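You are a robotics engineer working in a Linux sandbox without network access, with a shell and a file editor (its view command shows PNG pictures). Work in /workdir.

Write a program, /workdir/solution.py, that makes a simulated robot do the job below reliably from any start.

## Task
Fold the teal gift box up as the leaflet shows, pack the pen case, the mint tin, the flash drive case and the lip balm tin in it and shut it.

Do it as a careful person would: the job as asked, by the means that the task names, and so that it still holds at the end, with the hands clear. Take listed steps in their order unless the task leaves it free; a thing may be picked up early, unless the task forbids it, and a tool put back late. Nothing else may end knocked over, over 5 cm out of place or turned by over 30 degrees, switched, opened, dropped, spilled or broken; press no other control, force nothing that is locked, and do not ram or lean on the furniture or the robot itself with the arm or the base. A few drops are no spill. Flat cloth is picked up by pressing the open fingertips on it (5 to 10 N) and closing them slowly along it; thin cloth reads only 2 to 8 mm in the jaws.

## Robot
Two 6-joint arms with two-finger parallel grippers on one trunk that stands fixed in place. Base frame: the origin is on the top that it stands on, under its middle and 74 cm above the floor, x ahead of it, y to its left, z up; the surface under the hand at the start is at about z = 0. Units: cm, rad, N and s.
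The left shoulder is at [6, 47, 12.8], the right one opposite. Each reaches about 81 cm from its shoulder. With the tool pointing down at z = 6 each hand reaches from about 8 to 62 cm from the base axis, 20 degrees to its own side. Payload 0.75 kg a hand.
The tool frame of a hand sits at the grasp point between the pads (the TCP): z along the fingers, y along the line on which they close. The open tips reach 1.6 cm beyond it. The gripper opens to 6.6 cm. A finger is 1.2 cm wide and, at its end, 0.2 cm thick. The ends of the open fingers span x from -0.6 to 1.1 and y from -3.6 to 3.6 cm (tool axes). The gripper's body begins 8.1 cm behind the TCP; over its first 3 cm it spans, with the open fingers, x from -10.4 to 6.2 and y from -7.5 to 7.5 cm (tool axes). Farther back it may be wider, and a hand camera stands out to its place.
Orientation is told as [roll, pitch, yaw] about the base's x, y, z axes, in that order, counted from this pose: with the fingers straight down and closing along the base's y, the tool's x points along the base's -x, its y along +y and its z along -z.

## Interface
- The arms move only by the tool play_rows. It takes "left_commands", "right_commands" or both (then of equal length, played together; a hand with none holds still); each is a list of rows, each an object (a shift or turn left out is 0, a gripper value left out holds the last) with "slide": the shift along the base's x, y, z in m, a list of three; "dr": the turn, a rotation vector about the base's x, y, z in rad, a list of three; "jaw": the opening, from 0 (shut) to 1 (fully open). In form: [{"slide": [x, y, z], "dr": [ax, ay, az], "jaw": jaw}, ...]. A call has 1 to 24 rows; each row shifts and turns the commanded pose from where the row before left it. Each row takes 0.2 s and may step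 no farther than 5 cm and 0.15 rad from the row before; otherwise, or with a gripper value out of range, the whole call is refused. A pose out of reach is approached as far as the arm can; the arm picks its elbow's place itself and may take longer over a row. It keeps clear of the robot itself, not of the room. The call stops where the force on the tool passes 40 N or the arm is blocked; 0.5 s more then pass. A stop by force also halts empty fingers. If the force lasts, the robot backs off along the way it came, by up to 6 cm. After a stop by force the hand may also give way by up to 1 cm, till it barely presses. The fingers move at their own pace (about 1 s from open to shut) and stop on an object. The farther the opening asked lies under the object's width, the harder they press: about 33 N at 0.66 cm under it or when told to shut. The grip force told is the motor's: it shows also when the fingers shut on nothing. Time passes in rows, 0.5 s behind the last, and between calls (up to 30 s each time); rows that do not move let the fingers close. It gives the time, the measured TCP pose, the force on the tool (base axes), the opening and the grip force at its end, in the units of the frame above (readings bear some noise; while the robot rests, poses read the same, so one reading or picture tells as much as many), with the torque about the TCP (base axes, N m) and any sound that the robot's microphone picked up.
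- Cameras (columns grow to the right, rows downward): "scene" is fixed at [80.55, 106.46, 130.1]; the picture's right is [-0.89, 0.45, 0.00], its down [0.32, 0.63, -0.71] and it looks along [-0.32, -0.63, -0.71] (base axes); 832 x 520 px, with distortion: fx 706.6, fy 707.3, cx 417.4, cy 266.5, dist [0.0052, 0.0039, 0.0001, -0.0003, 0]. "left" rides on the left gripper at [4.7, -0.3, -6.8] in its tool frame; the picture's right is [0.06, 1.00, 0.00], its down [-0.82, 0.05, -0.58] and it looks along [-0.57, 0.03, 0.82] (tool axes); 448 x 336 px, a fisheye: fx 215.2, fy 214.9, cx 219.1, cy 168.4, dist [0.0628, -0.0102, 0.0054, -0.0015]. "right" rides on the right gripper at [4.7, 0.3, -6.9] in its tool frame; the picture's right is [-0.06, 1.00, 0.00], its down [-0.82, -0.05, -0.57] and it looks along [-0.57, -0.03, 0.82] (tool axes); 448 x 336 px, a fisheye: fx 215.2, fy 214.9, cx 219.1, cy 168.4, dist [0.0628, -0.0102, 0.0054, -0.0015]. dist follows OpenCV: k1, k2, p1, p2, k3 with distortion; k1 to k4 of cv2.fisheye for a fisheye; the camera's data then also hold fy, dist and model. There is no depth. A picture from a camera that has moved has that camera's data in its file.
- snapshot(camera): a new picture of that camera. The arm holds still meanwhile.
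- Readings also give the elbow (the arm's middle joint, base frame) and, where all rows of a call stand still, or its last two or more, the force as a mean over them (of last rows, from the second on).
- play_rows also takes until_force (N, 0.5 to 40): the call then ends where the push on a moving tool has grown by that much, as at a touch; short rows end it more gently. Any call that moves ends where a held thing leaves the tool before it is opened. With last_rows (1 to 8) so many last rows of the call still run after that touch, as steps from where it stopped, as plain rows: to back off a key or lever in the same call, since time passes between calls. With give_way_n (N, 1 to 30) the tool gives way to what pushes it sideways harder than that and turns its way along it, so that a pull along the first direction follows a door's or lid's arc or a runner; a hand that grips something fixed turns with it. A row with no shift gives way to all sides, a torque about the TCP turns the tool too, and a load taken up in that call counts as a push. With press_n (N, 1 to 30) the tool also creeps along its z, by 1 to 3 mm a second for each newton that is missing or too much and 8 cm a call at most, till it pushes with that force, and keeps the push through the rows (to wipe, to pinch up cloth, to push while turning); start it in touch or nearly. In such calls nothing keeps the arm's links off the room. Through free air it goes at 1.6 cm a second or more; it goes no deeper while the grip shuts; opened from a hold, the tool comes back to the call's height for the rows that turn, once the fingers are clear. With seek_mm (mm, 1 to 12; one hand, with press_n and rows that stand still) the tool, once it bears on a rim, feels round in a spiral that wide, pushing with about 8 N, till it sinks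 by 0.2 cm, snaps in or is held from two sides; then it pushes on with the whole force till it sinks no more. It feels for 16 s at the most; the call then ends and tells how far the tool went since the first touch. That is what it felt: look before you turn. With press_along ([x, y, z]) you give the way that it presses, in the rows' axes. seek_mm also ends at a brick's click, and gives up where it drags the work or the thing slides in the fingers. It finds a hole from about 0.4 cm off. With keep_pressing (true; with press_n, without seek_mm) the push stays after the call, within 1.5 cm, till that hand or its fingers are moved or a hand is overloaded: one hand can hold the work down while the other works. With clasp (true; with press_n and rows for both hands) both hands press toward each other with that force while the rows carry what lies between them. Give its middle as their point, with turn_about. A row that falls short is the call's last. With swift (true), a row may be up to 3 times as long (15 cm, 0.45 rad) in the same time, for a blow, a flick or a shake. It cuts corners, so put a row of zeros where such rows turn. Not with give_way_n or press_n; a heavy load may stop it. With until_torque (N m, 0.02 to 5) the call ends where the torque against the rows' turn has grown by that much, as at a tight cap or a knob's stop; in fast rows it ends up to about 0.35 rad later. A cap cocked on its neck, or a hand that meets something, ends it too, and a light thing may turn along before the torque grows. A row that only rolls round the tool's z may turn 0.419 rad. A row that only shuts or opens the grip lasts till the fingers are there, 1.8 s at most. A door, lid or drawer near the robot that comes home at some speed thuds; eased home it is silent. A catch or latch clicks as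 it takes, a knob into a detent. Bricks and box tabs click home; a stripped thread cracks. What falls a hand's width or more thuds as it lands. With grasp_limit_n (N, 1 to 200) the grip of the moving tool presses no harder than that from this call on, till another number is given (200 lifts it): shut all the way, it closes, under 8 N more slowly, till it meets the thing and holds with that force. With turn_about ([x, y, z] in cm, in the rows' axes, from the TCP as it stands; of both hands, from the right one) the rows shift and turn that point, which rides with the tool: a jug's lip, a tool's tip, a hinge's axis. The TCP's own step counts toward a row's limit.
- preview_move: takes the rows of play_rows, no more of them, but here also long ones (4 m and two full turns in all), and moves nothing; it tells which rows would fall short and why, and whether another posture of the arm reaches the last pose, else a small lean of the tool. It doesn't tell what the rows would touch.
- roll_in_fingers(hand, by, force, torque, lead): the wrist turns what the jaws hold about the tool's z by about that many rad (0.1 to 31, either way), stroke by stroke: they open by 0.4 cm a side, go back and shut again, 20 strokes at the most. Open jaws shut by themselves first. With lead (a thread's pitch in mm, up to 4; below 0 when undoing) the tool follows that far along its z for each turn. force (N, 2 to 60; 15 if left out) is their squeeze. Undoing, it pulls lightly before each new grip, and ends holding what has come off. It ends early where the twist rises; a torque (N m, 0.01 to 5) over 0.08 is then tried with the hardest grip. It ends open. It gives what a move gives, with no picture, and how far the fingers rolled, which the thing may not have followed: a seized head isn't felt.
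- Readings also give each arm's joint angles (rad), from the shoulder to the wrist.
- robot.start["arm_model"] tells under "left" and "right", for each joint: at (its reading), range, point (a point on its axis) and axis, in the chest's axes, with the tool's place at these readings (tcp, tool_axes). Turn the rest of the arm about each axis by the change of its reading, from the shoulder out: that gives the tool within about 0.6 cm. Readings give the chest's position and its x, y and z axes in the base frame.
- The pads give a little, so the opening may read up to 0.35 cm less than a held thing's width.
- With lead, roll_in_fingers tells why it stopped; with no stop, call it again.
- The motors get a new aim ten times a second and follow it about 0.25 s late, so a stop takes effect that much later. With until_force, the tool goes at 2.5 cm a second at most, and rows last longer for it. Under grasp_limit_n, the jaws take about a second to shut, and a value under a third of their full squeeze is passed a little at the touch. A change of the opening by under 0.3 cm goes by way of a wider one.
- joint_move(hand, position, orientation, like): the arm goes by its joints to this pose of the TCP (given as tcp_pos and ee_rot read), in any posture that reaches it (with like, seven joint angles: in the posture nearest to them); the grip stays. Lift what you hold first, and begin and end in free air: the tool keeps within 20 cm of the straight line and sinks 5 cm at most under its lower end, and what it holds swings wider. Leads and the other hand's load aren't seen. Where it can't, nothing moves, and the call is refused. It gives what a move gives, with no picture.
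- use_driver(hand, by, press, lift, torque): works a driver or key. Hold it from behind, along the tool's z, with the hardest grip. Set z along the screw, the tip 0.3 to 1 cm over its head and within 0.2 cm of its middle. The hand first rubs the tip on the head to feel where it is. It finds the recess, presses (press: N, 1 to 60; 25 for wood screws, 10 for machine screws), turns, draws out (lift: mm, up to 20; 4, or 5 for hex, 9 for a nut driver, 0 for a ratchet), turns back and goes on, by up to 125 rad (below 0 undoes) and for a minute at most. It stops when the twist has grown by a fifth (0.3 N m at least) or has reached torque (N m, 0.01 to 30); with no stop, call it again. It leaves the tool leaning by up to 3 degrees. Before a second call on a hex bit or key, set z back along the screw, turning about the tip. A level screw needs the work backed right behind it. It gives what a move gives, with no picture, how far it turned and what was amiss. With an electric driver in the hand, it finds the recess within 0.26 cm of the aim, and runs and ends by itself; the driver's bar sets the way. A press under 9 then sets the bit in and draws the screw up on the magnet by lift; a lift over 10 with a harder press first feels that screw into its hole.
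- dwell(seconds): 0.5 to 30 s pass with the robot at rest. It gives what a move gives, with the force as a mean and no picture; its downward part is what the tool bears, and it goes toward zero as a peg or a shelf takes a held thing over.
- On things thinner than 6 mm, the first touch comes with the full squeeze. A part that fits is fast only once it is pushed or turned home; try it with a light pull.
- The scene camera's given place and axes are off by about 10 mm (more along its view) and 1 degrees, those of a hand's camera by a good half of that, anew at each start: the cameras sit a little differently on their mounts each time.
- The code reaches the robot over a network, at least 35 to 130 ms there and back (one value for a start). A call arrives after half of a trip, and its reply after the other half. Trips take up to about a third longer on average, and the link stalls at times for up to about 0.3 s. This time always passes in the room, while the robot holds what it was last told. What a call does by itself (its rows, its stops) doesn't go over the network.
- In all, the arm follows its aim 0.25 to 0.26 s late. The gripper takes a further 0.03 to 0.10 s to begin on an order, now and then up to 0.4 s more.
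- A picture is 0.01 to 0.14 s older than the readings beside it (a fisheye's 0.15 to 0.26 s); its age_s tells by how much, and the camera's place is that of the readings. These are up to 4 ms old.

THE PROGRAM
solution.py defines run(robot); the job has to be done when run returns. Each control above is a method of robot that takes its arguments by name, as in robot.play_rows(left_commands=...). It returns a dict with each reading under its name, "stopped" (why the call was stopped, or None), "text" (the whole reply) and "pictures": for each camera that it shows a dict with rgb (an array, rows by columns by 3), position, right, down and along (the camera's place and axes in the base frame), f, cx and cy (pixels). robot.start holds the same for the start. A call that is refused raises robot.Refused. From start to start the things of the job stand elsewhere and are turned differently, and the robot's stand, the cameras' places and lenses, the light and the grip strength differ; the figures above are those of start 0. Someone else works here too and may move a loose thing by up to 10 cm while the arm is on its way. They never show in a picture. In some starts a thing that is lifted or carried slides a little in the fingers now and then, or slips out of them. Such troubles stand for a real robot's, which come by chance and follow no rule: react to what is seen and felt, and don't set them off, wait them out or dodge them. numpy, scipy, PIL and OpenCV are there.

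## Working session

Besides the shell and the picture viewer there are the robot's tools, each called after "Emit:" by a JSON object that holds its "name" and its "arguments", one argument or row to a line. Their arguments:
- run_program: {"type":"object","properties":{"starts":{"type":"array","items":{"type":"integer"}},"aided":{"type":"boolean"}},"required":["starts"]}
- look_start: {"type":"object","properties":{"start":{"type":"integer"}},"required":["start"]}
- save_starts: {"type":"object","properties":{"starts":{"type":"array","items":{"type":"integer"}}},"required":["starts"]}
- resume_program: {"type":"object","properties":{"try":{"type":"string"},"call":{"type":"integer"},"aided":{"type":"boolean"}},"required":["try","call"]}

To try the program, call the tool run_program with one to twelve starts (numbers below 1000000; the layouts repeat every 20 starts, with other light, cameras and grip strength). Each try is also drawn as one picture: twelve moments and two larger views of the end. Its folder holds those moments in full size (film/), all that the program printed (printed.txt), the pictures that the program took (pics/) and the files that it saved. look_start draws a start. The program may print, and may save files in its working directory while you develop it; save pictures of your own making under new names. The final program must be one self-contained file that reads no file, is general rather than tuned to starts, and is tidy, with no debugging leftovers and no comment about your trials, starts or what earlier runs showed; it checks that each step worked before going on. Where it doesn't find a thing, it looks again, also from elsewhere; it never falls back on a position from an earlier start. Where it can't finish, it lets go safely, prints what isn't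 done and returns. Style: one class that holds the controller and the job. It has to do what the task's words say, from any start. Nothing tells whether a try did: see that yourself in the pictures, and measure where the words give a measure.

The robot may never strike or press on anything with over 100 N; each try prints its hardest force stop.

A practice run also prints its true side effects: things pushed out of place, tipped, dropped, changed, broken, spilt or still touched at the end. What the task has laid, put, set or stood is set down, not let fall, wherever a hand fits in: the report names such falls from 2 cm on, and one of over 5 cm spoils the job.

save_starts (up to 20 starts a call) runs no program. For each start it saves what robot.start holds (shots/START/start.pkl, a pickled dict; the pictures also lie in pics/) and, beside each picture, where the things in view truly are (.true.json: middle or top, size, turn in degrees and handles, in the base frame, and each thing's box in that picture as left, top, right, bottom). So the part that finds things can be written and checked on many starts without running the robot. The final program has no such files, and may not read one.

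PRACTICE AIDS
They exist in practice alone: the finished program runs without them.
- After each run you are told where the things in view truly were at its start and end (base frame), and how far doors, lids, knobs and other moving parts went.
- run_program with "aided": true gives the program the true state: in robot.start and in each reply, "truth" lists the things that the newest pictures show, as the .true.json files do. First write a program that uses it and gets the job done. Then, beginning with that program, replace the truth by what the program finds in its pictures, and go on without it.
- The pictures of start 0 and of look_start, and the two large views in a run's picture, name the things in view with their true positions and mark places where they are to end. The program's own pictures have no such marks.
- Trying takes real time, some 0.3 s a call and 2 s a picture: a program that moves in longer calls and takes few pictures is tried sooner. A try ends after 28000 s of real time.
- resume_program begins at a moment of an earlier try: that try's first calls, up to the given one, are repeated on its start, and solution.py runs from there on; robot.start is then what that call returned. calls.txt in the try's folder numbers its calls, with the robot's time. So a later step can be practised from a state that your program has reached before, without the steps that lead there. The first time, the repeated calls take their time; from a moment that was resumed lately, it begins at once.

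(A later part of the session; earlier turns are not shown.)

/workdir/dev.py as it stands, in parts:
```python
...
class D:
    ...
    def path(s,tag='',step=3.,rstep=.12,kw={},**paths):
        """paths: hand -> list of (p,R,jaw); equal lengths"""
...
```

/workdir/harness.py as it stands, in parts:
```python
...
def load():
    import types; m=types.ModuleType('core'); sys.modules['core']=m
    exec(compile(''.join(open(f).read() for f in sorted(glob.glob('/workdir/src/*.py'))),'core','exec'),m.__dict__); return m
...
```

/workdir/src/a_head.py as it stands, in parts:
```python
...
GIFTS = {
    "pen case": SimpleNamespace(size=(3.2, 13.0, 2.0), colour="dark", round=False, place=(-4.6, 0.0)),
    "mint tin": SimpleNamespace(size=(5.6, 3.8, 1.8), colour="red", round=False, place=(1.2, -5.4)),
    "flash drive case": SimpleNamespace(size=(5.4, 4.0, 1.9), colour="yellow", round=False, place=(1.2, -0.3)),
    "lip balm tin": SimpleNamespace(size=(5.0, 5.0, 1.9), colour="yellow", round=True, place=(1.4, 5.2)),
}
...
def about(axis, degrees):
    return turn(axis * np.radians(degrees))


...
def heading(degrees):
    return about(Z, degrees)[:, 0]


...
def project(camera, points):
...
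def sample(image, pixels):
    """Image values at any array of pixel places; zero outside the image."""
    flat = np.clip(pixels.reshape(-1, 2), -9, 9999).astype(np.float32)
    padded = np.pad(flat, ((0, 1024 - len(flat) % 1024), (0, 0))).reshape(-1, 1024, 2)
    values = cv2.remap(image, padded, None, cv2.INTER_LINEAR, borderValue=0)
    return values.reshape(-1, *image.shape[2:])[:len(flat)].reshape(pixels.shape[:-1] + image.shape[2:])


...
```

```bash
cd /workdir; cat src/c_job.py; cat src/f_steps.py; cat harness.py; cat solution.py; cat L
```

```text
    # ------------------------------------------------------------ card

    def spot(self, name, at, angles=None, behind=0.0):
        """Where a point of the flat blank is with some hinges at other angles, or so far off its outer face."""
        R, shift = panel_frames({**self.angles, **(angles or {})})[name]
        return R @ [*at, CARD / 2 - behind] + shift

    def slope(self, name):
        """How steeply a panel stands."""
        return sum(self.angles[n] for n in NAMES if carried_by(name, n))

    def rec(self, hand, *t):
        arm = self.arms[hand]
        self.note(*t, (self.tip(hand) - self.tip(hand, q=arm.goal)).round(1), (arm.force @ self.box_frame()[0]).round(), arm.opening, self.changes())

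    def pin(self, hand, at, R, force=20):
        """Hold the box down with the open fingertips."""
        self.fly(hand, (*at, 1.5), R, JAW)
        self.touch(hand, at, R, 0, CARD + 0.5 * abs(R[2, 0]))
        self.play({hand: [(self.arms[hand].goal, -k * force * Z, None) for k in (0.5, 1)]})

    def stance(self, hand, name, places):
        """The place on a flat panel's hinge, and the way to hold the hand there, for folding it up."""
        axis = PANELS[name][2]
        out = np.array([-axis[1], axis[0], 0.0])
        toward = np.degrees(np.arctan2(out[1], out[0]))

        def poses(option):
            hinge = self.spot(PANELS[name][0], option[0])
            axes = [leaning(toward, tilt, *option[1:]) for tilt in (8, 8, -10, -30, -48)]
            tips = hinge + np.array([3 * out + 8 * Z] + 4 * [1.5 * Z])
            return [(tip - R @ TIP, R) for tip, R in zip(tips, axes)]

        place, spin, aside = self.choose(hand, [
            (abs(aside) / 30 + 0.1 * k, (place, spin, aside))
            for k, place in enumerate(places) for spin in (0, 180) for aside in (0, -12, 12, -24, 24)], poses)
        return SimpleNamespace(
            out=out, outer=1 if spin else -1, corner=abs(np.sin(np.radians(aside))) / 2,
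            axes=lambda tilt: leaning(toward, tilt, spin, aside),
            hinge=lambda: self.spot(PANELS[name][0], place) * [1, 1, 0])

    def lever(self, hand, name, st, span, inset, rim, last=-48):
        """Lift a panel: one fingertip presses at its hinge, the other's pad tilts its far end up.

        The pad bears at a span from the hinge; on its way down it passes a rim (out, up).
        """
        arm, slope, gap = self.arms[hand], self.slope(name), min(JAW, span + inset + 0.7)
        first = np.degrees(CARD / gap) + 0.4
        at = st.hinge() + (CARD + st.corner) * Z - inset * st.out
        wide = max(0.0, rim[0] + 0.5 + inset - gap) * st.out
        self.trace(hand, [at + wide + (rim[1] + k) * Z for k in (1.5, -1) if rim[1] + k > 1],
                   st.axes(first), -st.outer, jaw=gap)
        self.touch(hand, at[:2], st.axes(first), -st.outer, at[2])
        self.play({hand: [(arm.goal, -9 * Z, None)]})
        self.rec(hand, 'P')
        self.grip(hand, 0, 7.5)
        self.rec(hand, 'G')
        pivot = TIP - st.outer * min(arm.opening, span) / 2 * Y

        def pose(tilt, shift, push=None):
            return at + shift - st.axes(tilt) @ pivot, st.axes(tilt), push

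        if arm.opening > span - 1.2:
            tilts = np.r_[first, first, np.linspace(first, last, 13)]
            self.play({hand: self.line(hand, [pose(t, 0, -18 * Z) for t in tilts], jaw=0)}, grasp_limit_n=14)
            self.rec(hand, 'R')
        if arm.opening > span - 1.8:
            self.wait(8)
            self.expect(name, 0.55 * (slope - last), 8)
        tilt = -np.degrees(np.arcsin(st.outer * self.tool_pose(hand)[1][2, 1]))
        away = [pose(tilt, 0.5 * Z + 0.3 * st.out), pose(tilt, 1.5 * Z + 0.5 * st.out), pose(tilt / 2, 4 * Z)]
        self.play({hand: self.line(hand, away, jaw=arm.opening + 1)}, grasp_limit_n=200)

    def crease(self, hand, name, st, width, last, hold, first=8):
        """Grip a raised panel and bend it well over, so that it springs back to about upright."""
        arm, R, slope = self.arms[hand], st.axes(first), self.slope(name)
        edge = width * np.cos(np.radians(slope)) + 0.5
        gap = edge + 0.3
        low = st.hinge() + (edge - gap / 2) * st.out + (0.2 + st.corner + gap / 2 * np.sin(np.radians(first))) * Z
        self.trace(hand, [low + k * Z for k in (width, 2, 0.8, 0)], R, jaw=gap, step=1, trim=False)
        axis = np.cross(Z, st.out)
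        down = R[:, 2] - (R[:, 2] @ axis) * axis
        for k in range(6):
            # The panel lifts the hand as the jaws straighten it; the hand follows it over the hinge.
            height = self.tip(hand)[2] + (k == 0)
            over = st.hinge() + (CARD / 2 + st.corner) * Z + down * (height - st.corner - CARD / 2) / down[2]
            self.hold_here(hand)
            self.play({hand: self.line(hand, [(over - R @ TIP, R, -6 * Z)], 0.6, 0)}, grasp_limit_n=200)
            if k and arm.force[2] < 13:
                break
        hinge, (p, axes, _) = self.tip(hand) - down * (self.tip(hand)[2] - CARD / 2) / down[2], self.tool_pose(hand)

        def pose(tilt, push=None):
            return hinge - st.axes(tilt) @ axes.T @ (hinge - p), st.axes(tilt), push

        self.play({hand: self.line(hand, [pose(t, -8 * Z) for t in np.linspace(first, last, 10)])})
        self.rec(hand, 'crease')
        held, rest = self.holds_card(hand), 0.57 * (90 - last)
        if held:
            self.wait(hold)
        self.play({hand: self.line(hand, [pose(t) for t in np.linspace(last, 90 - rest, 4)])}, False)
        self.let_go(hand)
        self.expect(name, rest if held else slope, 4 if held else 15)
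        return held

    def holds_card(self, hand):
        return 0.1 < self.arms[hand].opening < 0.6

    def let_go(self, hand):
        """Open a little and draw the fingers out along the tool."""
        self.grip(hand, self.arms[hand].opening + 2)
        self.trace(hand, self.tip(hand) - 4.5 * self.tool_pose(hand)[1][:, 2])

    def fold_up(self, hand, name, places, width, inset=0.45, last=-41, hold=15):
        """Fold a flat panel up with one hand."""
        st = self.stance(hand, name, places)
        for attempt in range(8):
            height = 2.5 + width * np.sin(np.radians(self.slope(name)))
            self.fly(hand, st.hinge() + width / 2 * st.out + height * Z, st.axes(4), 6, 5 if attempt else 9)
            self.look(hand, *[name] * (attempt > 0), slip=2)
            if self.slope(name) < 18:
                rim = width * heading(self.slope(name))[:2]
                self.lever(hand, name, st, rim[0], inset, rim)
            elif self.crease(hand, name, st, width, last, hold):
                return st
        raise Trouble("could not fold the " + name)

    def astride(self, name, at, way, angles=None, above=0.0):
        """The tool's pose with the fingers either side of a panel, or drawn back from it."""
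        toward = 180 if name == "flap" else 90 * np.sign(at[1])
        R = panel_frames({**self.angles, **(angles or {})})[name][0] @ leaning(toward, 90, *way)
        return self.spot(name, at, angles) - R @ (TIP + above * Z), R

    def clasp(self, hand, name, at, way, slip):
        """Grip a standing panel from above."""
        p, R = self.astride(name, at, way, above=5.5)
        self.fly(hand, p + R @ TIP, R, 3.5, 9)
        self.look(hand, slip=slip)
        self.play({hand: self.line(hand, [(*self.astride(name, at, way, above=a), None) for a in (3.5, 1, 0)], 1.2)})
        self.grip(hand, 0)
        self.rec(hand, 'clasp', name)
        if not self.holds_card(hand):
            raise Trouble(f"the {hand} hand missed the {name}")

    def hold_side(self, hand, name):
        at = (0, 11.6 if "+" in name else -11.6)
        way = self.choose(hand, [(abs(aside) / 40, (spin, aside)) for spin in (0, 180) for aside in (0, -15, 15)],
                          lambda way: [self.astride(name, at, way, above=a) for a in (6, 0)])
        self.clasp(hand, name, at, way, slip=1.5)

    def press_over(self, hand, name, last=160):
        """Push a raised side wall nearly flat, so that it springs back to upright."""
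        sign = 1 if "+" in name else -1

        def poses(way, angles, behind=CARD / 2):
            R = leaning(90 * sign, *way)
            finger = TIP + (1 if way[1] else -1) * 2.5 * Y
            return [(self.spot(name, (0, 13.1 * sign), {name: a}, behind) - R @ finger, R) for a in angles]

        way = self.choose(
            hand, [(abs(aside) / 40 + abs(tilt - 30) / 40, (tilt, spin, aside))
                   for tilt in (20, 30) for spin in (0, 180) for aside in (0, -15, 15)],
            lambda way: poses(way, (60, 110, last)))
        p, R = poses(way, [self.angles[name] - 8], 1.0)[0]
        self.fly(hand, p + R @ TIP + 3 * Z, R, 5, 9)
        self.look(hand)
        arc = poses(way, [self.angles[name] - 8], 1.0) + poses(way, np.linspace(self.angles[name], last - 24, 8))
        self.play({hand: self.line(hand, [(*pose, None) for pose in arc], 1.0)}, False)
        for pose in poses(way, last - np.array([16, 10, 5, 0])):
            if np.linalg.norm(self.arms[hand].force) < 28:
                self.play({hand: self.line(hand, [(*pose, -5 * Z)])}, False)
            self.wait(2.5)
            self.rec(hand, 'over')
        self.play({hand: self.line(hand, [(*pose, None) for pose in poses(way, np.linspace(last, 80, 7))], 1.0)}, False)
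        self.trace(hand, self.tip(hand) + 4 * Z)
        self.rec(hand, 'rest')
        self.expect(name, 90, 2)
        for end in ("front", "back"):
            self.expect(f"{end} ear{name[-1]}", -12, 8)

    def fold_ear(self, hand, name, top=158):
        """Grip an ear and turn it well over about its hinge."""
        hinge = PANELS[name][1][0]
        at, rest = (hinge + 3.7 * np.sign(hinge), 12.6 if "+" in name else -12.6), 0.57 * top
        way = self.choose(
            hand, [(abs(aside) / 40, (spin, aside)) for spin in (0, 180) for aside in (0, -12, 12, -24, 24)],
            lambda way: [self.astride(name, at, way, above=6)]
            + [self.astride(name, at, way, {name: a}) for a in np.linspace(self.angles[name], top, 5)])
        self.clasp(hand, name, at, way, slip=0.5)
        arc = np.linspace(self.angles[name], top, 14)
        self.play({hand: self.line(hand, [(*self.astride(name, at, way, {name: a}), None) for a in arc])}, False)
        self.rec(hand, 'ear')
        held = self.holds_card(hand)
        self.wait(5)
        self.play({hand: self.line(hand, [(*self.astride(name, at, way, {name: a}), None) for a in np.linspace(top, rest, 6)])}, False)
        self.let_go(hand)
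        self.rec(hand, 'rest')
        self.expect(name, rest, 5)
        if not held:
            raise Trouble(f"the {name} slipped from the fingers")

    def wall(self, r, v, stages, behind=0.0, count=4):
        """Places of a point on the inner wall as the front wall, its top and the inner wall go through stages."""
        stages = np.array(stages, float)
        between = np.arange(count * (len(stages) - 1) + 1) / count
        steps = zip(*(np.interp(between, np.arange(len(stages)), k) for k in stages.T))
        return [self.spot("inner", (12.5 + r, v), dict(zip(("front", "top", "inner"), a)), behind) for a in steps]

    STEPS = 'find_blank sides ears_far ears_near inner front move roll move2 wing_near wing_far flap raise_lid pack shut'.split()
import sys,pickle,copy,glob,numpy as np,cv2
np.set_printoptions(precision=2,suppress=True,linewidth=200)
def load():
    import types; m=types.ModuleType('core'); sys.modules['core']=m
    exec(compile(''.join(open(f).read() for f in sorted(glob.glob('/workdir/src/*.py'))),'core','exec'),m.__dict__); return m
core=load()
TN={'front wall':'front','wall top':'top','inner wall':'inner','back wall':'back','lid':'lid','lid flap':'flap'}
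for w,g in(('left','-'),('right','+')): TN.update({w+' side':'side'+g,w+' front ear':'front ear'+g,w+' back ear':'back ear'+g,w+' lid wing':'wing'+g})
sh=lambda n:n.replace('front ear','fe').replace('back ear','be').replace('side','s').replace('wing','w')
class H(core.BoxPacker):
    def __init__(s,robot,frm=None):
        s.f=open('log.txt','w'); s.n=0; s.tang={}; s.tbox=None; s.pics=[]; s.states={}; s.last={}; s.titems={}
        if frm:
            st=pickle.load(open(glob.glob(f'/workdir/runs/{frm[0]}*/states.pkl')[0],'rb'))[frm[1]]
            s.__dict__.update(st); s.robot=robot
        else: super().__init__(robot); s.truth(robot.start)
    def note(s,*a): print(s.n,*a,file=s.f,flush=True)
    def truth(s,r):
        for t in r.get('truth') or []:
            if t['name']=='teal gift box': s.tbox=(*t['centre'],t['yaw'],t['tilt'])
            elif 'now' in t: s.tang[TN[t['name'][14:]]]=t['now']
            else: s.titems[t['name']]=t
    def changes(s):
        o=[f'{sh(k)}={v:.0f}' for k,v in s.tang.items() if abs(v-s.last.get(k,0))>.9]
        s.last.update({k:v for k,v in s.tang.items() if abs(v-s.last.get(k,0))>.9})
        if s.tbox and np.abs(np.array(s.tbox)-s.last.get('box',0)).max()>.15: o.append('box%s'%list(s.tbox)); s.last['box']=np.array(s.tbox)
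        return ' '.join(o)
    def call(s,control,**k):
        s.n+=1; r=super().call(control,**k); s.truth(r)
        ex=[l[:170] for l in r['text'].split('\n') if l and not l.startswith(('left_','right_','clock','chest','left joints','right joints','stops so far'))] if control!='snapshot' else []
        if ex: s.note('  TXT',ex)
        if control=='dwell' and k['seconds']>.6: s.note('wait',s.changes())
        if control=='snapshot':
            for c,p in r['pictures'].items(): cv2.imwrite(f'p{s.n:03d}{c[0]}.png',p['rgb'][:,:,::-1])
        return r
    def passes(s,*a):
        s.n+=1; return super().passes(*a)
    def play(s,plans,*a,**k):
        super().play(plans,*a,**k); o=[]
        for h in plans:
            A=s.arms[h]; e=s.tip(h)-s.tip(h,q=A.goal)
            o.append(f"{h[0]} e{e.round(1)} F{A.force.round().astype(int)}" if abs(e).max()>.35 or abs(A.force).max()>12 else '')
        c=s.changes()
        if c or any(o): s.note(sys._getframe(2).f_code.co_name,*o,c)
    def best_match(s,h,cam,check):
        s.pics.append((s.n,h,cam,s.snapshot(),)); t0=s.tip(h); f=super().best_match(h,cam,check); old=s.state; s.state=f.state; d=s.tip(h)-t0; s.state=old
        s.note('look',h[0],'' if f.good else 'BAD','%d/%d'%f.tally,'d',d,' '.join(f'{sh(n)}={f.angles[n]:.0f}~{f.doubt[n]:.0f}({s.tang.get(n,np.nan):.0f})' for n in f.angles if s.doubt[n]>2 and (f.doubt[n]<s.doubt[n] or abs(f.angles[n]-s.tang.get(n,0))>9)),[sh(n) for n in f.astray] or '')
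        return f
    def snapshot(s):
        d={k:v for k,v in s.__dict__.items() if k not in('f','robot','pics','states')}
        d['reading']={k:v for k,v in s.reading.items() if k not in('pictures','truth')}
        return copy.deepcopy(d)
    def shot(s,c): s.call('snapshot',camera=c)
def go(robot,frm=None,steps=None,shots=True):
    d=H(robot,frm)
    if steps is None: steps=d.STEPS[d.STEPS.index(frm[1]) if frm else 0:]
    try:
        for st in steps:
            d.states[st]=d.snapshot(); d.note('=====',st,d.reading['clock']); getattr(d,st)()
        d.states['end']=d.snapshot(); d.note('===== end',d.reading['clock'])
    except core.Trouble as e: d.note('TROUBLE',e)
    finally:
        pickle.dump(d.states,open('states.pkl','wb')); pickle.dump(d.pics,open('pics.pkl','wb'))
    for c in('left','right','scene') if shots else (): d.shot(c)
import sys; sys.path.insert(0,'/workdir')
import harness
def run(robot): harness.go(robot, steps=['find_blank','flat_test','pack'])
#!/bin/bash
# show the log of the n newest runs, from step S on; V=1 also shows the per-move lines
cd /workdir; for d in $(ls -d runs/* | tail -${1:-1}); do echo "## $d"; awk -v s="===== $S" 'index($0,s){p=1} p||/TROUBLE|TXT|BAD/' $d/log.txt | grep -v " touch . e" | grep -v "wait $" | { if [ -z "$V" ]; then grep -v "^[0-9]* [a-z_]* [lr] e\["; else cat; fi; } | cut -c1-${W:-150}; grep -A30 Traceback $d/printed.txt | tail -8; done; date
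```

```bash
cd /workdir; cat src/d_job.py; cat src/e_pack.py
```

```text
    # ------------------------------------------------------------ the job

    def find_blank(self):
        for hand in self.arms:
            self.park(hand)
        camera = self.call("snapshot", camera="scene")["pictures"]["scene"]
        score, self.state[:3] = search_box(camera, self.angles, np.array([22, 0, 0]), (30, 180))
        if self.box_frame()[0][1, 1] < 0:
            self.near, self.far = self.far, self.near
        N, F = self.near, self.far
        self.play({N: self.flight(N, (0, -13, 14), leaning(-90, 15), JAW), F: self.flight(F, (0, 13, 14), leaning(90, 25, 180), JAW)})
        self.look(N); self.look(F)
        self.play({N: self.flight(N, (3, -11, 7), leaning(-90, 15, 70), JAW, 8), F: self.flight(F, (2, 14, 7), leaning(90, 25, 240), JAW, 8)})
        self.look(N); self.look(F)

    def sides(self):
        self.park(self.far)
        for name, v in (("side-", -9.65), ("side+", 9.65)):
            self.fold_up(self.near, name, [(u, v) for u in (0, 3, -3)], 4.7)

    def ears(self, hand, side, holder, held):
        self.hold_side(holder, "side" + held)
        self.press_over(hand, "side" + side)
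        for end in ("back", "front"):
            self.fold_ear(hand, f"{end} ear{side}")
        self.let_go(holder)

    def ears_far(self):
        self.ears(self.far, "+", self.near, "-")

    def ears_near(self):
        self.ears(self.near, "-", self.far, "+")

    def inner(self):
        self.park(self.far)
        self.fold_up(self.near, "inner", [(12.5, 0), (12.5, -1.5)], 4.45, 0.2)

    def front(self):
        N = self.near
        st = self.stance(N, 'front', [(7.15, 0)])
        for k in range(4):
            rim = self.spot('inner', (16.95, 0))[[0, 2]] - [7.15, 0]
            self.fly(N, st.hinge() + 3.3 * X + (rim[1] + 2) * Z, st.axes(4), JAW, 9)
            self.look(N, *['front'] * (k > 0), slip=2)
            if self.angles['front'] > 20:
                return
            self.lever(N, 'front', st, self.spot('top', (12.5, 0))[0] - 7, 0.2, self.spot('inner', (16.95, 0))[[0, 2]] - [7.15, 0])
        raise Trouble('could not lift the front wall')

    def slide(self, place):
        """Draw the box over the table to a place in the base frame."""
        N = self.near
        R = leaning(-90, 8, -90)
        self.pin(N, (0, 0), R, force=10)
        B, origin = self.box_frame()
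        shift = (np.array([*place, 0]) - origin) @ B
        self.trace(N, self.tip(N) + shift, R, push=-10 * Z, step=1.0)
        self.state[:2] = place
        self.trace(N, self.tip(N) + 8 * Z, R)
        self.look(N, slip=2)

    def move(self):
        self.slide((max(30, self.state[0] + 3), -16))

    def spanning(self, hand, st, stages, push=None):
        """Rows that put the two fingertips at (outer, inner) places, stage by stage."""
        arm, plan = self.arms[hand], []
        start = arm.goal, arm.push
        for outer, inner in stages:
            gap = outer - inner
            jaw, R = np.linalg.norm(gap), st.axes(-np.degrees(np.arctan2(gap[2], gap @ st.out)))
            plan += self.line(hand, [((outer + inner) / 2 - R @ TIP, R, push)], 0.6, jaw)
            arm.goal, arm.push = plan[-1][:2]
        arm.goal, arm.push = start
        return plan

    def roll(self):
        N, F = self.near, self.far
        self.fly(N, (15, -10, 11), leaning(0, 15, 0))
        self.fly(F, (-3, 3, 10), leaning(125, 31, -90), JAW); self.look(F)
        self.pin(F, (-3, 0.5), leaning(125, 31, -90))

        def pose(tip, tilt, way):
            R = leaning(0, tilt, *way)
            return tip - R @ (TIP + (1 if way[0] else -1) * JAW / 2 * Y), R

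        def front(angle):
            return self.spot("front", (10.9, 0), {"front": angle}, 0.2)

        way = self.choose(N, [(abs(aside) / 40, (spin, aside)) for spin in (0, 180) for aside in (0, -12, 12, -24, 24)],
                          lambda way: [pose(np.array([13, 0, z]), 42, way) for z in (8, 1.4)]
                          + [pose(front(90) - z * Z, tilt, way) for tilt, z in ((42, 0), (20, 0), (0, 2))])
        st = SimpleNamespace(out=X, axes=lambda tilt: leaning(0, tilt, *way))
        p, R = pose(np.array([14, 0, 7]), 42, way)
        self.fly(N, p + R @ TIP, R, JAW)
        self.look(N)
        rec = lambda t: (self.shot(N), self.rec(N, t, self.reading[N + '_finger_force']))
        knee = self.spot("top", (12.5, 0))
        tips = [knee + (1.2, 0, 1), knee + (1.0, 0, -1)] + [front(a) for a in np.linspace(self.angles["front"] + 5, 92, 7)]
        self.play({N: self.line(N, [(*pose(tip, 42, way), None) for tip in tips], 0.8)}, False)
        rec('up')
        for top, inner, tilt in ((0, 62, 42), (3, 85, 30), (6, 105, 16), (9, 122, 6), (14, 136, 0), (40, 126, 0), (75, 102, 0)):
            tip = self.spot("inner", (16.1, 0), {"front": 90, "top": top, "inner": inner}, 0.15)
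            outer = np.array([7.25, 0, tip[2] - (7.25 - tip[0]) * np.tan(np.radians(tilt))])
            self.play({N: self.spanning(N, st, [(outer, tip)], (-3, 0, -8 * (inner > 70)))}, False, grasp_limit_n=200)
            self.rec(N, top, inner)
        self.grip(N, 0)
        self.hold_here(N)
        self.play({N: [(self.arms[N].goal, -6 * Z, None)]})
        rec('shut')
        for n, a in (("front", 90), ("top", 58), ("inner", 122)):
            self.expect(n, a, 3)
        self.trace(F, self.tip(F) + 8 * Z)
        at = np.array([6.6, 6.0, 0])
        way = self.choose(F, [(tilt / 100 + abs(aside) / 60, (90, tilt, spin, aside)) for tilt in (20, 30, 40) for spin in (0, 180) for aside in (0, -12, 12)],
                          lambda way: [(at + z * Z - leaning(*way) @ TIP, leaning(*way)) for z in (9, 5)])
        R = leaning(*way)
        self.fly(F, at + 7.5 * Z, R, 5, 8)
        self.look(F, slip=1)
        self.grip(N, 0.9, 8)
        self.trace(F, [at + 6.2 * Z, at + 5.8 * Z, at + 5.5 * Z], R, trim=False, step=0.5, jaw=0)
        for f in (10, 20, 28, 33):
            self.trace(F, at + 5.3 * Z, R, push=-f * Z, trim=False); self.wait(2); self.rec(F, 'press', f, self.tip(F).round(2))
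        self.wait(3); self.rec(F, 'a'); rec('N'); self.shot(F)
        self.trace(F, at + (0, 2, 9), R)
        self.hold_here(N); self.grip(N, 2.6); self.wait(1); rec('open')
        if self.tang['top'] < 70: raise Trouble('no click')
        self.trace(N, self.tip(N) + 7 * Z)
        for n in ('front', 'top', 'inner', 'side+', 'side-', 'front ear+', 'front ear-'):
            self.expect(n, 90, 2)
        self.rec(N, 'rolled')

    def flatten(self, hand, name, st, width, last=166):
        """Press a raised panel down onto its parent, so that it springs back no farther than upright."""
        arm, slope, r = self.arms[hand], self.slope(name), width - 0.9
        self.look(hand, slip=2)
        inner = st.hinge() - (width + 0.6) * st.out + (CARD + st.corner) * Z

        def outer(angle, behind=CARD / 2):
            c, s, _ = heading(angle)
            return st.hinge() + (r * c + behind * s) * st.out + (CARD / 2 + st.corner + r * s - behind * c) * Z

        R = st.axes(-20)
        self.trace(hand, inner + 4.5 * Z, R, -st.outer, jaw=JAW)
        self.touch(hand, inner[:2], R, -st.outer, inner[2])
        inner[2] = self.tip(hand, -st.outer)[2]
        self.play({hand: [(arm.goal, -14 * Z, None)]})
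        for a in (80, 102, 122, 138, 152, last):
            self.play({hand: self.spanning(hand, st, [(outer(a), inner)], -16 * Z)})
            self.rec(hand, 'flat', a)
        self.wait(8)
        self.play({hand: self.spanning(hand, st, [(outer(a), inner) for a in (138, 102, 70)], -8 * Z)})
        self.trace(hand, self.tip(hand) + 5 * Z)
        self.rec(hand, 'rest')
        self.expect(name, 0.58 * last, 5)

    def lid_panel(self, name, places, width):
        st = self.fold_up(self.near, name, places, width, hold=0.5)
        self.flatten(self.near, name, st, width)

    def move2(self):
        self.park(self.far)
        self.slide((35, -16))

    def wing_near(self):
        self.lid_panel("wing-", [(u, -9.25) for u in (-19.7, -18)], 3.65)

    def wing_far(self):
        self.lid_panel("wing+", [(u, 9.25) for u in (-19.7, -18)], 3.65)

    def flap(self):
        self.fold_up(self.near, "flap", [(-25.2, v) for v in (0, -2)], 3.8, last=-20, hold=6)

    def hold_rim(self):
        """Hold the box down by the top of its far side wall, out of the lid's way."""
        F, at = self.far, np.array([3.9, 8.7, 4.4])
        way = self.choose(F, [(abs(tilt - 48) / 15, (90, tilt, -90)) for tilt in (36, 42, 48)],
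                          lambda way: [(at + z * Z - leaning(*way) @ TIP, leaning(*way)) for z in (5, 0)])
        R = leaning(*way)
        self.fly(F, at + (0, -3, 6), R, JAW)
        self.look(F, slip=2)
        self.trace(F, [at + z * Z for z in (2, 1.2, 0.7, 0.2)], R, step=0.8, trim=False, jaw=4)
        self.rec(F, 'pin', self.tip(F))
        self.hold_here(F)
        self.play({F: [(self.arms[F].goal, f * np.array([0, -0.2, -1]), None) for f in (8, 16)]})
        self.rec(F, 'pin', self.tip(F))

    def raise_lid(self):
        N, F = self.near, self.far
        for n, a in (('front', 89.5), ('top', 79), ('inner', 100), ('front ear+', 90), ('front ear-', 90)):
            self.expect(n, a, 0.3)
        self.fly(N, (-22, -6, 12), leaning(-90, 10))
        self.hold_rim()
        at, flap = (-26.6, 3), self.angles["flap"]

        def arc(angles):
            return [{"back": a, "lid": min(8, a / 3)} for a in angles]

        way = self.choose(N, [(abs(aside) / 60, (spin, aside)) for spin in (0, 180) for aside in (0, -15, 15, -30, 30)],
                          lambda way: [self.astride("flap", at, way, above=6)] + [self.astride("flap", at, way, a) for a in arc(np.linspace(0, 86, 5))])
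        p, R = self.astride("flap", at, way)
        self.fly(N, (-19, 0, 10), R, JAW)
        self.look(N, slip=0.5)
        self.trace(N, self.spot("flap", at) + 5 * Z, R, jaw=3.5)
        self.play({N: self.line(N, [(*self.astride("flap", at, way, above=a), None) for a in (3.5, 1, 0)], 1.2)})
        self.grip(N, 0)
        self.rec(N, 'clasp')
        for part in (np.linspace(0, 45, 8), np.linspace(45, 70, 5), np.linspace(70, 86, 4)):
            self.play({N: self.line(N, [(*self.astride("flap", at, way, a), None) for a in arc(part)])}, False)
            self.rec(N, 'up')
        self.shot('scene')
        self.wait(5)
        self.play({N: self.line(N, [(*self.astride("flap", at, way, a), None) for a in arc(np.linspace(86, 42, 7))])}, False)
        self.let_go(N)
        self.rec(N, 'rest')
        self.expect("back", 42, 6); self.expect("lid", 0, 2); self.expect("wing+", 95, 1.5); self.expect("wing-", 95, 1.5)
        self.trace(F, self.tip(F) + (0, -3, 6))
        self.look(F)

    def shut(self):
        N, F = self.near, self.far
        self.hold_rim()
        v = 1.5

        def behind(back, lid):
            """Where the rear fingertip pushes the lid."""
            angles = {"back": back, "lid": lid}
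            if back + lid < 90:
                return self.spot("lid", (-25.2, v), angles) - (0.2, 0, 2.8)
            return self.spot("lid", (-22.4, v), angles, 0.2)

        def pose(tip, tilt, way):
            R = leaning(0, tilt, *way)
            return tip - R @ (TIP - (1 if way[0] else -1) * JAW / 2 * Y), R

        stages = [(b, 0, 0) for b in np.linspace(self.angles["back"], 90, 7)] + [(90, a, 0) for a in (10, 20, 30, 40, 50)]
        way = self.choose(N, [(abs(aside) / 40, (spin, aside)) for spin in (0, 180) for aside in (0, -12, 12)],
                          lambda way: [pose(behind(b, a), t, way) for b, a, t in stages[::3] + [(90, 70, 25), (90, 90, 0)]])
        st = SimpleNamespace(out=X, axes=lambda tilt: leaning(0, tilt, *way))
        p, R = pose(behind(self.angles["back"], self.angles["lid"]) - 1.5 * X, 0, way)
        self.fly(N, p + R @ TIP, R, JAW, 21)
        self.play({N: self.line(N, [(*pose(behind(b, a), t, way), None) for b, a, t in stages], 1.2)}, False)
        self.rec(N, 'half')
        self.trace(F, [self.tip(F) + (0, 0.3, 1.5), self.tip(F) + (0, 5, 5)], step=1); self.rec(F, 'off')
        self.play({N: self.line(N, [(*pose(behind(90, a), 0, way), -2 * Z) for a in (53, 56)], 1.2)}, False)
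        self.angles.update(back=90, lid=56)
        at = self.spot("lid", (-12.9, v), behind=0.2)
        lean = self.choose(F, [(abs(tilt - 30) / 30, (toward, tilt, -90)) for toward in (115, 135) for tilt in (22, 30, 38)],
                           lambda lean: [(at + z * Z - leaning(*lean) @ TIP, leaning(*lean)) for z in (4, 0)])
        R = leaning(*lean)
        self.fly(F, (-10, 14, 10), R, 0, 10)
        self.trace(F, [at + (-2, 0, 3), at + 1.2 * Z], R)
        self.shot('scene')
        self.trace(F, [at + z * Z for z in (0.6, 0.2, -0.2)], R, step=0.5, trim=False)
        self.rec(F, 'hinge', self.tip(F) - at)
        self.hold_here(F)
        self.play({F: [(self.arms[F].goal, f * np.array([0.15, 0, -1]), None) for f in (8, 16)]})
        self.rec(F, 'hinge', self.tip(F) - at)

        def pinch(lid, outer, push):
            self.play({N: self.spanning(N, st, [(outer, behind(90, lid))], push)}, False)
            self.rec(N, lid, self.reading[N + '_finger_force'], self.tip(F) - at)

        for lid, flap in ((58, 55), (60, 75), (62, 92), (65, 104)):
            pinch(lid, self.spot("flap", (-28.3, v), {"lid": lid, "flap": flap}, 0.15), (-(flap - 55) / 12, 0, -3))
        for lid, u, z in ((69, 5.7, 6.5), (73, 5.7, 5.9), (76, 5.8, 5.9)):
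            pinch(lid, np.array([u, v, z]), (-4, 0, -4))
        for lid, u in ((79, 6.4), (83, 6.7), (87, 7.0), (90, 7.0)):
            pinch(lid, np.array([u, v, 5.8]), -5 * Z)
            if self.arms[N].force[2] > 20: break
        self.play({N: [(self.arms[N].goal, -12 * Z, None)]}, False)
        self.trace(F, self.tip(F) + (-1, 3, 6))
        self.wait(10); self.rec(N, 'held'); self.shot(F)
        self.trace(N, self.tip(N) + 8 * Z, step=0.6); self.rec(N, 'off'); self.wait(10); self.rec(N, 'later'); self.wait(30); self.rec(N, 'later')

    #S 'find_blank sides ears_far ears_near inner front move roll move2 wing_near wing_far flap raise_lid shut'.split()

    # ------------------------------------------------------------ gifts

    def see(self, name, around, span):
        cam = self.picture(self.far)
        B, origin = self.box_frame()
        T = {n: np.array([*((np.array(t['centre']) - origin) @ B)[:2], t['yaw'] - self.state[2] + 90 * (n == 'pen case')]) for n, t in self.titems.items() if n in GIFTS}
        self.pics.append((self.n, name, cam, T, around, span))
        return T.get(name)

    def survey(self, name):
        """Find a gift with the far hand's camera, from one place after another."""
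        F, (B, origin) = self.far, self.box_frame()
        side = np.sign(self.arms[F].points[1, 1])
        for x, y in ((24, 33), (32, 28), (20, 22), (30, 14)):
            tip, R = (np.array([x, side * y, 22]) - origin) @ B, leaning(90, 30, -90)
            if self.posture(F, tip - R @ TIP, R) is not None:
                self.fly(F, tip, R, JAW, 22)
                pose = self.see(name, tip[:2] - (0, 10), 26)
                if pose is not None:
                    return pose
        raise Trouble(f"the {name} is nowhere to be seen")

    def pick(self, name):
        """Grip a gift and lift it; gives the hand's lean and how far the gift hangs under the tips."""
        F, gift, pose = self.far, GIFTS[name], self.survey(name)
        jaw = min(JAW, gift.size[0] + 1.8)

        def axes(way):
            return leaning(pose[2] + way[0], way[1], -90)

        def poses(way):
            return [(np.array([*pose[:2], z]) - axes(way) @ TIP, axes(way)) for z in (8.5, 0.6)]

        turns = range(0, 360, 30) if gift.round else (90, 270)
        way = self.choose(F, [(0, (t, 24)) for t in turns], poses)
        self.fly(F, (*pose[:2], 8), axes(way), JAW, 11)
        pose = self.see(name, pose[:2], 12)
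        R = axes(way)
        self.trace(F, (*pose[:2], 3.6), R, jaw=jaw)
        self.trace(F, [(*pose[:2], z) for z in (3.0, 1.2)], R, step=0.7, trim=False)
        self.rec(F, 'down')
        floor = self.feel(F, pose[:2], R, 0, np.arange(0.9, -0.7, -0.16))
        self.trace(F, (*pose[:2], floor + 0.6), R)
        depth = self.tip(F)[2] - floor + 0.2
        self.grip(F, 0)
        self.rec(F, 'grip', round(floor, 2), round(depth, 2))
        self.trace(F, [(*pose[:2], z) for z in (2.5, 8.5)], R, step=1.5)
        return way[1], depth

    def put(self, name, tilt, depth):
        F, gift, R = self.far, GIFTS[name], leaning(90, tilt, -90)
        at = np.array([*gift.place, CARD + depth])
        beside = at + max(0.0, -3.4 - at[0]) * X
        self.fly(F, (*beside[:2], 8.5), R, None, 8.5)
        if self.angles['front'] > 45: self.look(F, slip=2)
        self.trace(F, [(*beside[:2], 7), beside + 1.5 * Z, at + 1.0 * Z], R, step=1, trim=False)
        floor = self.feel(F, at[:2], R, 0, at[2] + np.arange(0.7, -1, -0.18))
        self.rec(F, 'put', round(floor - at[2], 2))
        self.hold_here(F)
        self.grip(F, gift.size[0] + 0.5)
        self.trace(F, [(*at[:2], z) for z in (3, 9)], R, step=1.5)

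    def pack(self):
        for name in GIFTS:
            self.put(name, *self.pick(name))
        self.fly(self.far, (0, 4, 13), leaning(90, 24, -90), JAW)
        self.see('pen case', np.zeros(2), 10)
        self.note({n: t['centre'] for n, t in self.titems.items()})

    def flat_test(self):
        self.state[:2] = (29, -8)
        self.park(self.near)
```

```bash
cd /workdir; cat > v/items.py <<'E'
import sys; sys.path.insert(0,'/workdir')
import harness,pickle,glob,cv2,numpy as np
P=[]
for f in sorted(glob.glob('runs/059_*/pics.pkl')):
    P+=[(f.split('/')[1],)+p for p in pickle.load(open(f,'rb')) if len(p)==6]
pickle.dump(P,open('v/items.pkl','wb'))
print(len(P))
for p in P: print(p[0],p[1],p[2],p[3]['position'].round(1),p[6],{k[:4]:v.round(1) for k,v in p[4].items()} if p[6]>20 else '')
ims=[cv2.resize(p[3]['rgb'],None,fx=1,fy=1) for p in P][:12]
M=np.vstack([np.hstack(ims[i:i+4]) for i in range(0,12,4)])
cv2.imwrite('v/m.png',M[:,:,::-1])
E
python3 v/items.py; ls shots/0; python3 -c "
import json;print(json.load(open('/workdir/shots/3/pics/'+sorted(__import__('os').listdir('/workdir/shots/3/pics'))[-1])))" | cut -c1-1500
```

```text
14
059_start11 20 pen case [-4.3 41.5 29.6] 26 {'pen ': array([ -4.2,  22.2, 185.3]), 'mint': array([ 3.6, 18.5, 95.3]), 'flas': array([ 2.8, 27.1, 95.3]), 'lip ': array([10.9, 23.5, 95.3])}
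059_start11 25 pen case [-4.5 22.3 15.8] 12 
059_start11 43 mint tin [-4.4 41.8 29.7] 26 {'pen ': array([-4.5,  0.5, -0.7]), 'mint': array([ 3.6, 18.5, 95.3]), 'flas': array([ 2.8, 27.1, 95.3]), 'lip ': array([10.9, 23.5, 95.3])}
059_start11 49 mint tin [ 3.8 18.5 15.9] 12 
059_start16 20 pen case [-4.6 41.1 31.5] 26 {'pen ': array([-7. , 42.1, 71. ]), 'mint': array([-13.5,  36.3, -19. ]), 'flas': array([ -5.3,  33.6, -19. ]), 'lip ': array([-11.8,  27.7, -19. ])}
059_start16 24 pen case [-7.9 42.2 17.5] 12 
059_start16 43 mint tin [-4.7 41.2 31.5] 26 {'pen ': array([ -4.8,  -0.7, 180. ]), 'mint': array([-13.5,  36.3, -19. ]), 'flas': array([ -5.3,  33.6, -19. ]), 'lip ': array([-11.8,  27.7, -19. ])}
059_start16 48 mint tin [-13.5  37.2  17.6] 12 
059_start2 20 pen case [-4.5 41.  30.3] 26 {'pen ': array([ -8.8,  27.2, -12.8]), 'mint': array([ -15.2,   33. , -102.8]), 'flas': array([ -17.1,   24.5, -102.8]), 'lip ': array([ -23.6,   30.4, -102.8])}
059_start2 25 pen case [-9.1 28.  16.4] 12 
059_start2 45 mint tin [-4.7 41.1 30.4] 26 {'pen ': array([ -5.7,  -0.4, 179.2]), 'mint': array([ -15.2,   33. , -102.8]), 'flas': array([ -17. ,   24.5, -102.8]), 'lip ': array([ -23.6,   30.4, -102.8])}
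059_start2 49 mint tin [-16.2  32.5  16.4] 12 
059_start9 20 pen case [-5.3 41.6 29.9] 26 {'pen ': array([-16.8,  39.6, 102.8]), 'mint': array([-19.3,  31.4,  12.8]), 'flas': array([-10.9,  33.2,  12.8]), 'lip ': array([-13.5,  24.8,  12.8])}
059_start9 24 pen case [-17.3  40.   16. ] 12 
pics
start.pkl
{'time_s': 0.0, 'things': [{'name': 'teal gift box', 'centre': [20.0, -17.0, 0.2], 'size': [19.3, 14.3, 0.3], 'yaw': 90.0, 'tilt': 0, 'foot_top_z': [0.0, 0.3], 'box': [374, 325, 484, 436]}, {'name': 'pen case', 'centre': [22.4, 21.3, 1.4], 'size': [13.0, 3.2, 2.0], 'yaw': -126.0, 'tilt': 0, 'foot_top_z': [0.4, 2.4]}, {'name': 'teal gift box inside', 'top': [19.8, -17.0, 0.3], 'size': [16.6, 10.6], 'yaw': 90.0}, {'name': 'mint tin', 'centre': [18.9, 29.2, 1.3], 'size': [5.6, 3.8, 1.8], 'yaw': -126.0, 'tilt': 0, 'foot_top_z': [0.4, 2.2], 'box': [464, 189, 484, 206]}, {'name': 'flash drive case', 'centre': [13.8, 22.3, 1.4], 'size': [5.4, 4.0, 1.9], 'yaw': -126.0, 'tilt': 0, 'foot_top_z': [0.4, 2.3], 'box': [435, 203, 464, 227]}, {'name': 'lip balm tin', 'centre': [10.2, 30.3, 1.4], 'size': [5.0, 5.0, 1.9], 'yaw': -126.0, 'tilt': 0, 'foot_top_z': [0.4, 2.3], 'box': [431, 181, 453, 200]}, {'name': 'teal gift box right front ear', 'centre': [29.7, -5.0, 0.2], 'handles': [[32.0, -5.4, 0.2]], 'moves': 'turns', 'axis': [0.0, -1.0, 0.0], 'pivot': [26.8, -4.9, 0.2], 'now': -0.0, 'shut_open': [90.0, 0.0], 'box': [483, 317, 519, 343]}, {'name': 'teal gift box inner wall', 'centre': [34.8, -17.0, 0.2], 'handles': [[36.3, -17.0, 0.2]], 'moves': 'turns', 'axis': [0.0, -1.0, 0.0], 'pivot': [32.5, -17.0, 0.2], 'now': 0.0, 'shut_open': [90.0, 0.0], 'box': [497, 344, 541, 449]}, {'name': 'teal gift box wall top', 'centre': [32.2, -17.0, 0.2], 'moves': 'turns', 'axis': [0.0, -1.0, 0.0], 'pivot':
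```

View /workdir/v/m.png

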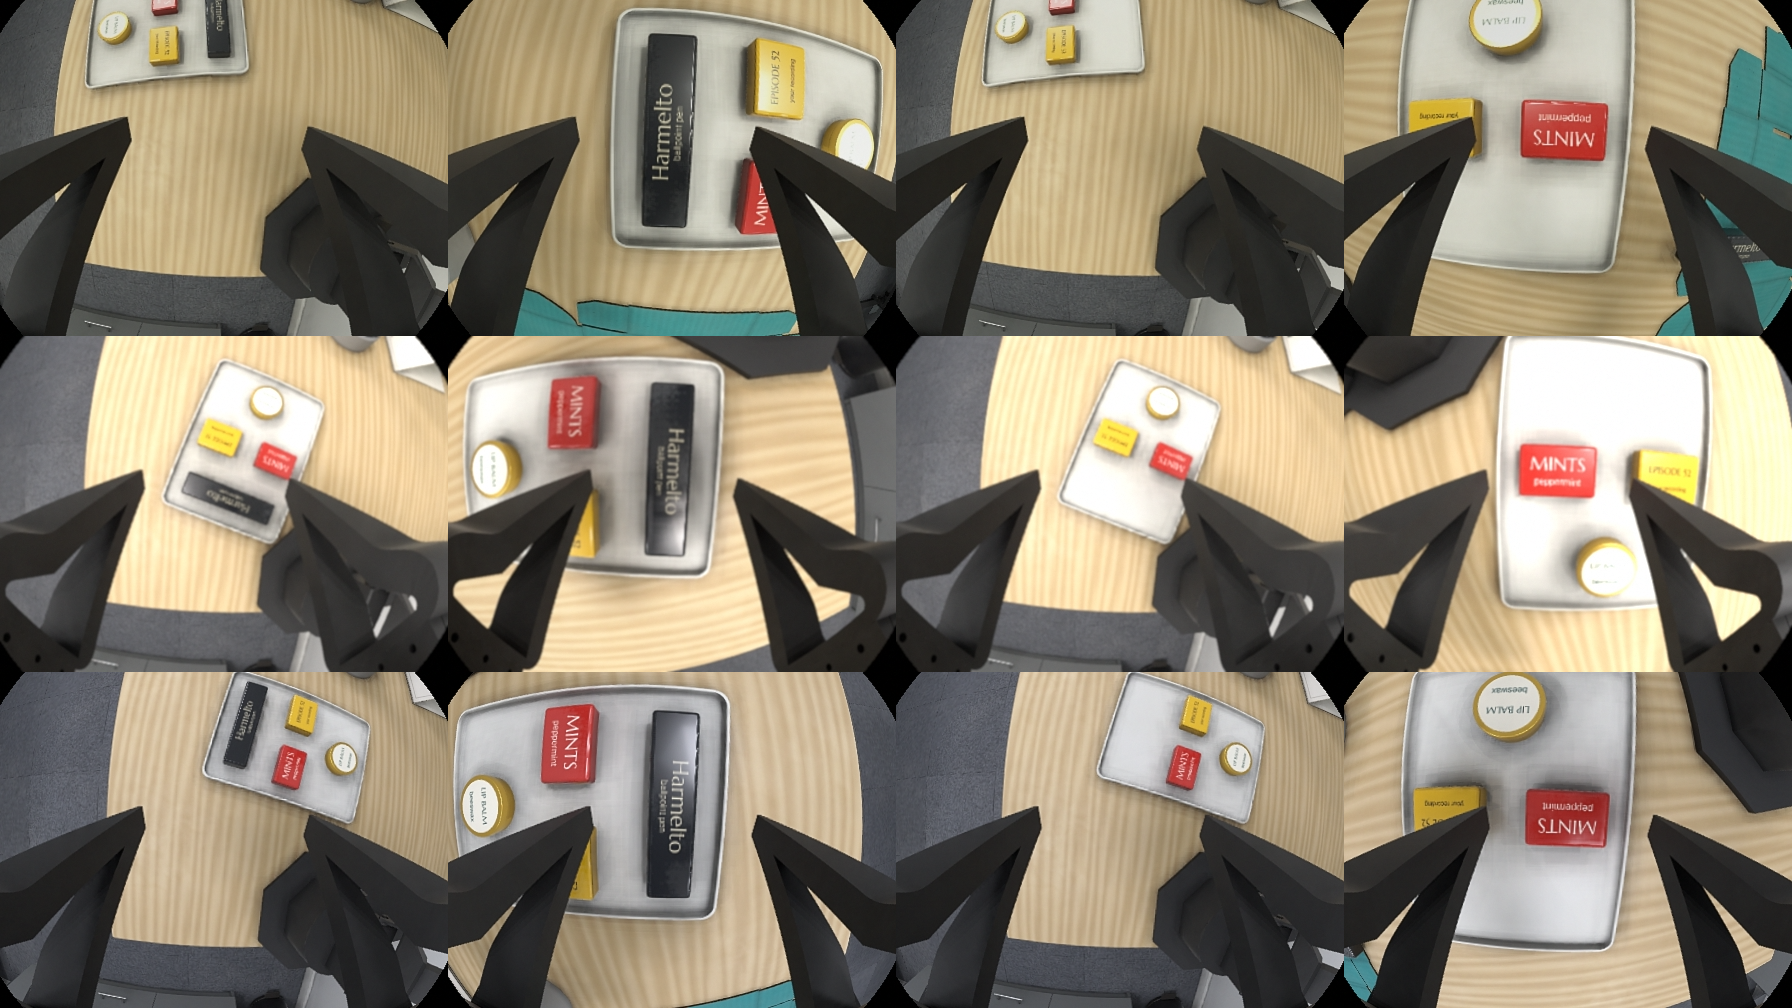

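```bash
cd /workdir; cat >> src/a_head.py <<'E'


def gift_shade(rgb, colour):
    """How strongly each pixel shows a gift's colour, from 0 to 1."""
    image = cv2.GaussianBlur(rgb.astype(np.float32), (0, 0), 0.6)
    red, green, blue = image.transpose(2, 0, 1)
    if colour == "dark":
        shade = 1 - (image.max(2) + np.ptp(image, axis=2)) / np.percentile(image.max(2), 85)
    else:
        shade = (red - green) / (red + 30) if colour == "red" else (np.minimum(red, green) - blue) / (green + 30)
    return np.clip(shade / 0.6, 0, 1).astype(np.float32)


def gift_outline(gift):
    """Points round a gift's foot, side by side, and the outward way at each."""
    half, spread = np.array([*gift.size[:2], 0]) / 2, np.linspace(-0.8, 0.8, 7)
    if gift.round:
        outward = np.array([heading(side + 45 * t) for side in range(0, 360, 90) for t in spread])
        return outward * half, outward
    outward = np.repeat([X, Y, -X, -Y], len(spread), 0)
    return (outward + np.cross(Z, outward) * np.tile(spread, 4)[:, None]) * half, outward


def find_gift(camera, gift, around, span, floor, sides=4):
    """The place and heading near a guess where a gift's outline shows best, and how well (up to 1)."""
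    shade, (outline, outward), eye = gift_shade(camera["rgb"], gift.colour), gift_outline(gift), camera["position"]
    size = np.array(shade.shape[::-1])

    def face(places, R):
        return sample(shade, project(camera, places + 0.55 * outline @ R.T + gift.size[2] * Z)).mean(1)

    def rate(places, yaw, gap):
        R = about(Z, yaw)
        edge, out = places + outline @ R.T, outward @ R.T
        edge[..., 2] += gift.size[2] * (((eye - edge) * out).sum(-1) < 0)
        pixels = [project(camera, edge + k * out) for k in (gap, -gap, -gap / 3)]
        outer, inner, rim = (sample(shade, p) for p in pixels)
        contrast = (np.maximum(inner, rim * gift.round) - outer) * ((pixels[0] > 2) & (pixels[0] < size - 3)).all(-1)
        contrast = np.sort(contrast.reshape(len(places), 4, -1).mean(2))[:, -sides:]
        filled = 1.2 - 2 * face(places, R) if gift.round else 2 * face(places, R) - 0.6
        return np.minimum((contrast[:, 0] + contrast.mean(1)) / 2, filled)

    pose = np.array([*around[:2], 90.0])
    for span, step, sweep, swing, gap in ((span, 0.5, 90, 10, 0.6), (0.6, 0.15, 8, 2, 0.3), (0.2, 0.05, 2, 0.7, 0.15)):
        line = np.arange(-span, span + 0.01, step)
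        places = np.stack(np.meshgrid(pose[0] + line, pose[1] + line, floor), -1).reshape(-1, 1, 3)
        if len(places) > 500:
            ring = sample(shade, project(camera, places + 1.5 * outward + gift.size[2] * Z)).mean(1)
            wide = sample(shade, project(camera, places + 7.5 * outward)).mean(1)
            places = places if gift.round else places[np.argsort(wide - ring)[:500]]
        yaws = pose[2] + np.arange(-sweep, sweep + 0.01, swing) * 1 if not gift.round else [0]
        scores = np.array([rate(places, yaw, gap) for yaw in yaws])
        k, i = np.unravel_index(scores.argmax(), scores.shape)
        pose, score = np.array([*places[i, 0, :2], yaws[k]]), scores.max() if gap > 0.2 else score
    return pose, score
E
cat > v/det.py <<'E'
import sys; sys.path.insert(0,'/workdir')
import harness,pickle,time,numpy as np
c=harness.core
for run,n,name,cam,T,around,span in pickle.load(open('v/items.pkl','rb')):
    o=[]; t=time.time()
    for g in c.GIFTS:
        pose,s=c.find_gift(cam,c.GIFTS[g],around,span,0.4)
        e=pose-T[g]; e[2]=(e[2]+90)%180-90
        o.append(f"{g[:4]} {s:.2f} {e[0]:5.1f} {e[1]:5.1f} {e[2]*(g[0]!='l'):4.0f}")
    print(run[4:],name[:4],span,' | '.join(o),round(time.time()-t,1))
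E
python3 v/det.py
```

```text
start11 pen  26 pen  0.21   0.3  -0.1    0 | mint 0.04  -0.9   4.4   20 | flas 0.42   0.3   0.1   -1 | lip  0.28   0.4   0.2    0 0.6
start11 pen  12 pen  0.71  -0.0  -0.2    2 | mint 0.19   0.2  -0.0   -4 | flas 0.52   0.3  -0.0    1 | lip  0.15  -7.9   3.6    0 0.3
start11 mint 26 pen  0.24  18.2  40.5  -77 | mint 0.03  -0.7   4.7   11 | flas 0.41   0.3   0.2    1 | lip  0.28   0.3   0.2    0 0.5
start11 mint 12 pen  0.18   1.5  27.7   85 | mint 0.86   0.1  -0.4   -1 | flas 0.23   0.1  -0.7  -62 | lip  0.16  -8.4   3.0    0 0.3
start16 pen  26 pen  0.51  -0.3   0.5    0 | mint 0.59  -0.2   0.6   -0 | flas 0.64  -0.3   0.5    0 | lip  0.22  -0.3   0.4    0 0.5
start16 pen  12 pen  0.52  -0.2   0.5    0 | mint 0.53  -0.2   0.4   -1 | flas 0.11   1.1   3.3  -87 | lip  0.09   6.3   5.7    0 0.3
start16 mint 26 pen  0.18  12.9  46.4  -20 | mint 0.59  -0.3   0.5    1 | flas 0.63  -0.4   0.5    1 | lip  0.22  -0.4   0.4    0 0.6
start16 mint 12 pen  0.18 -20.6  36.0  -63 | mint 0.78  -0.1   0.5    1 | flas 0.36   0.0   0.5    2 | lip  0.34  -0.0   0.2    0 0.3
start2 pen  26 pen  0.56   0.2  -0.3   -0 | mint 0.67   0.2  -0.2    1 | flas 0.57   0.1  -0.4   -1 | lip  0.32  -0.0  -0.1   -0 0.6
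start2 pen  12 pen  0.47   0.2   0.2   -0 | mint 0.69   0.3   0.2    0 | flas 0.10   2.9  -0.6  -11 | lip  0.08   6.2  -6.1   -0 0.4
start2 mint 26 pen  0.18  13.5  45.9  -19 | mint 0.68   0.3  -0.2   -1 | flas 0.58   0.0  -0.4    0 | lip  0.34   0.0  -0.1   -0 0.6
start2 mint 12 pen  0.20  -0.3  43.1   86 | mint 0.83   0.3  -0.1    0 | flas 0.23   0.2  -0.2    0 | lip  0.33   0.1  -0.1   -0 0.3
start9 pen  26 pen  0.31  -0.1  -0.1   -0 | mint 0.61  -0.3  -0.1   -1 | flas 0.70  -0.3  -0.2   -1 | lip  0.38  -0.2  -0.3   -0 0.6
start9 pen  12 pen  0.27  -0.3   0.4   -4 | mint 0.54  -0.2   0.1   -1 | flas 0.24  -0.2   0.4    9 | lip  0.13   2.7   8.1   -0 0.3
```

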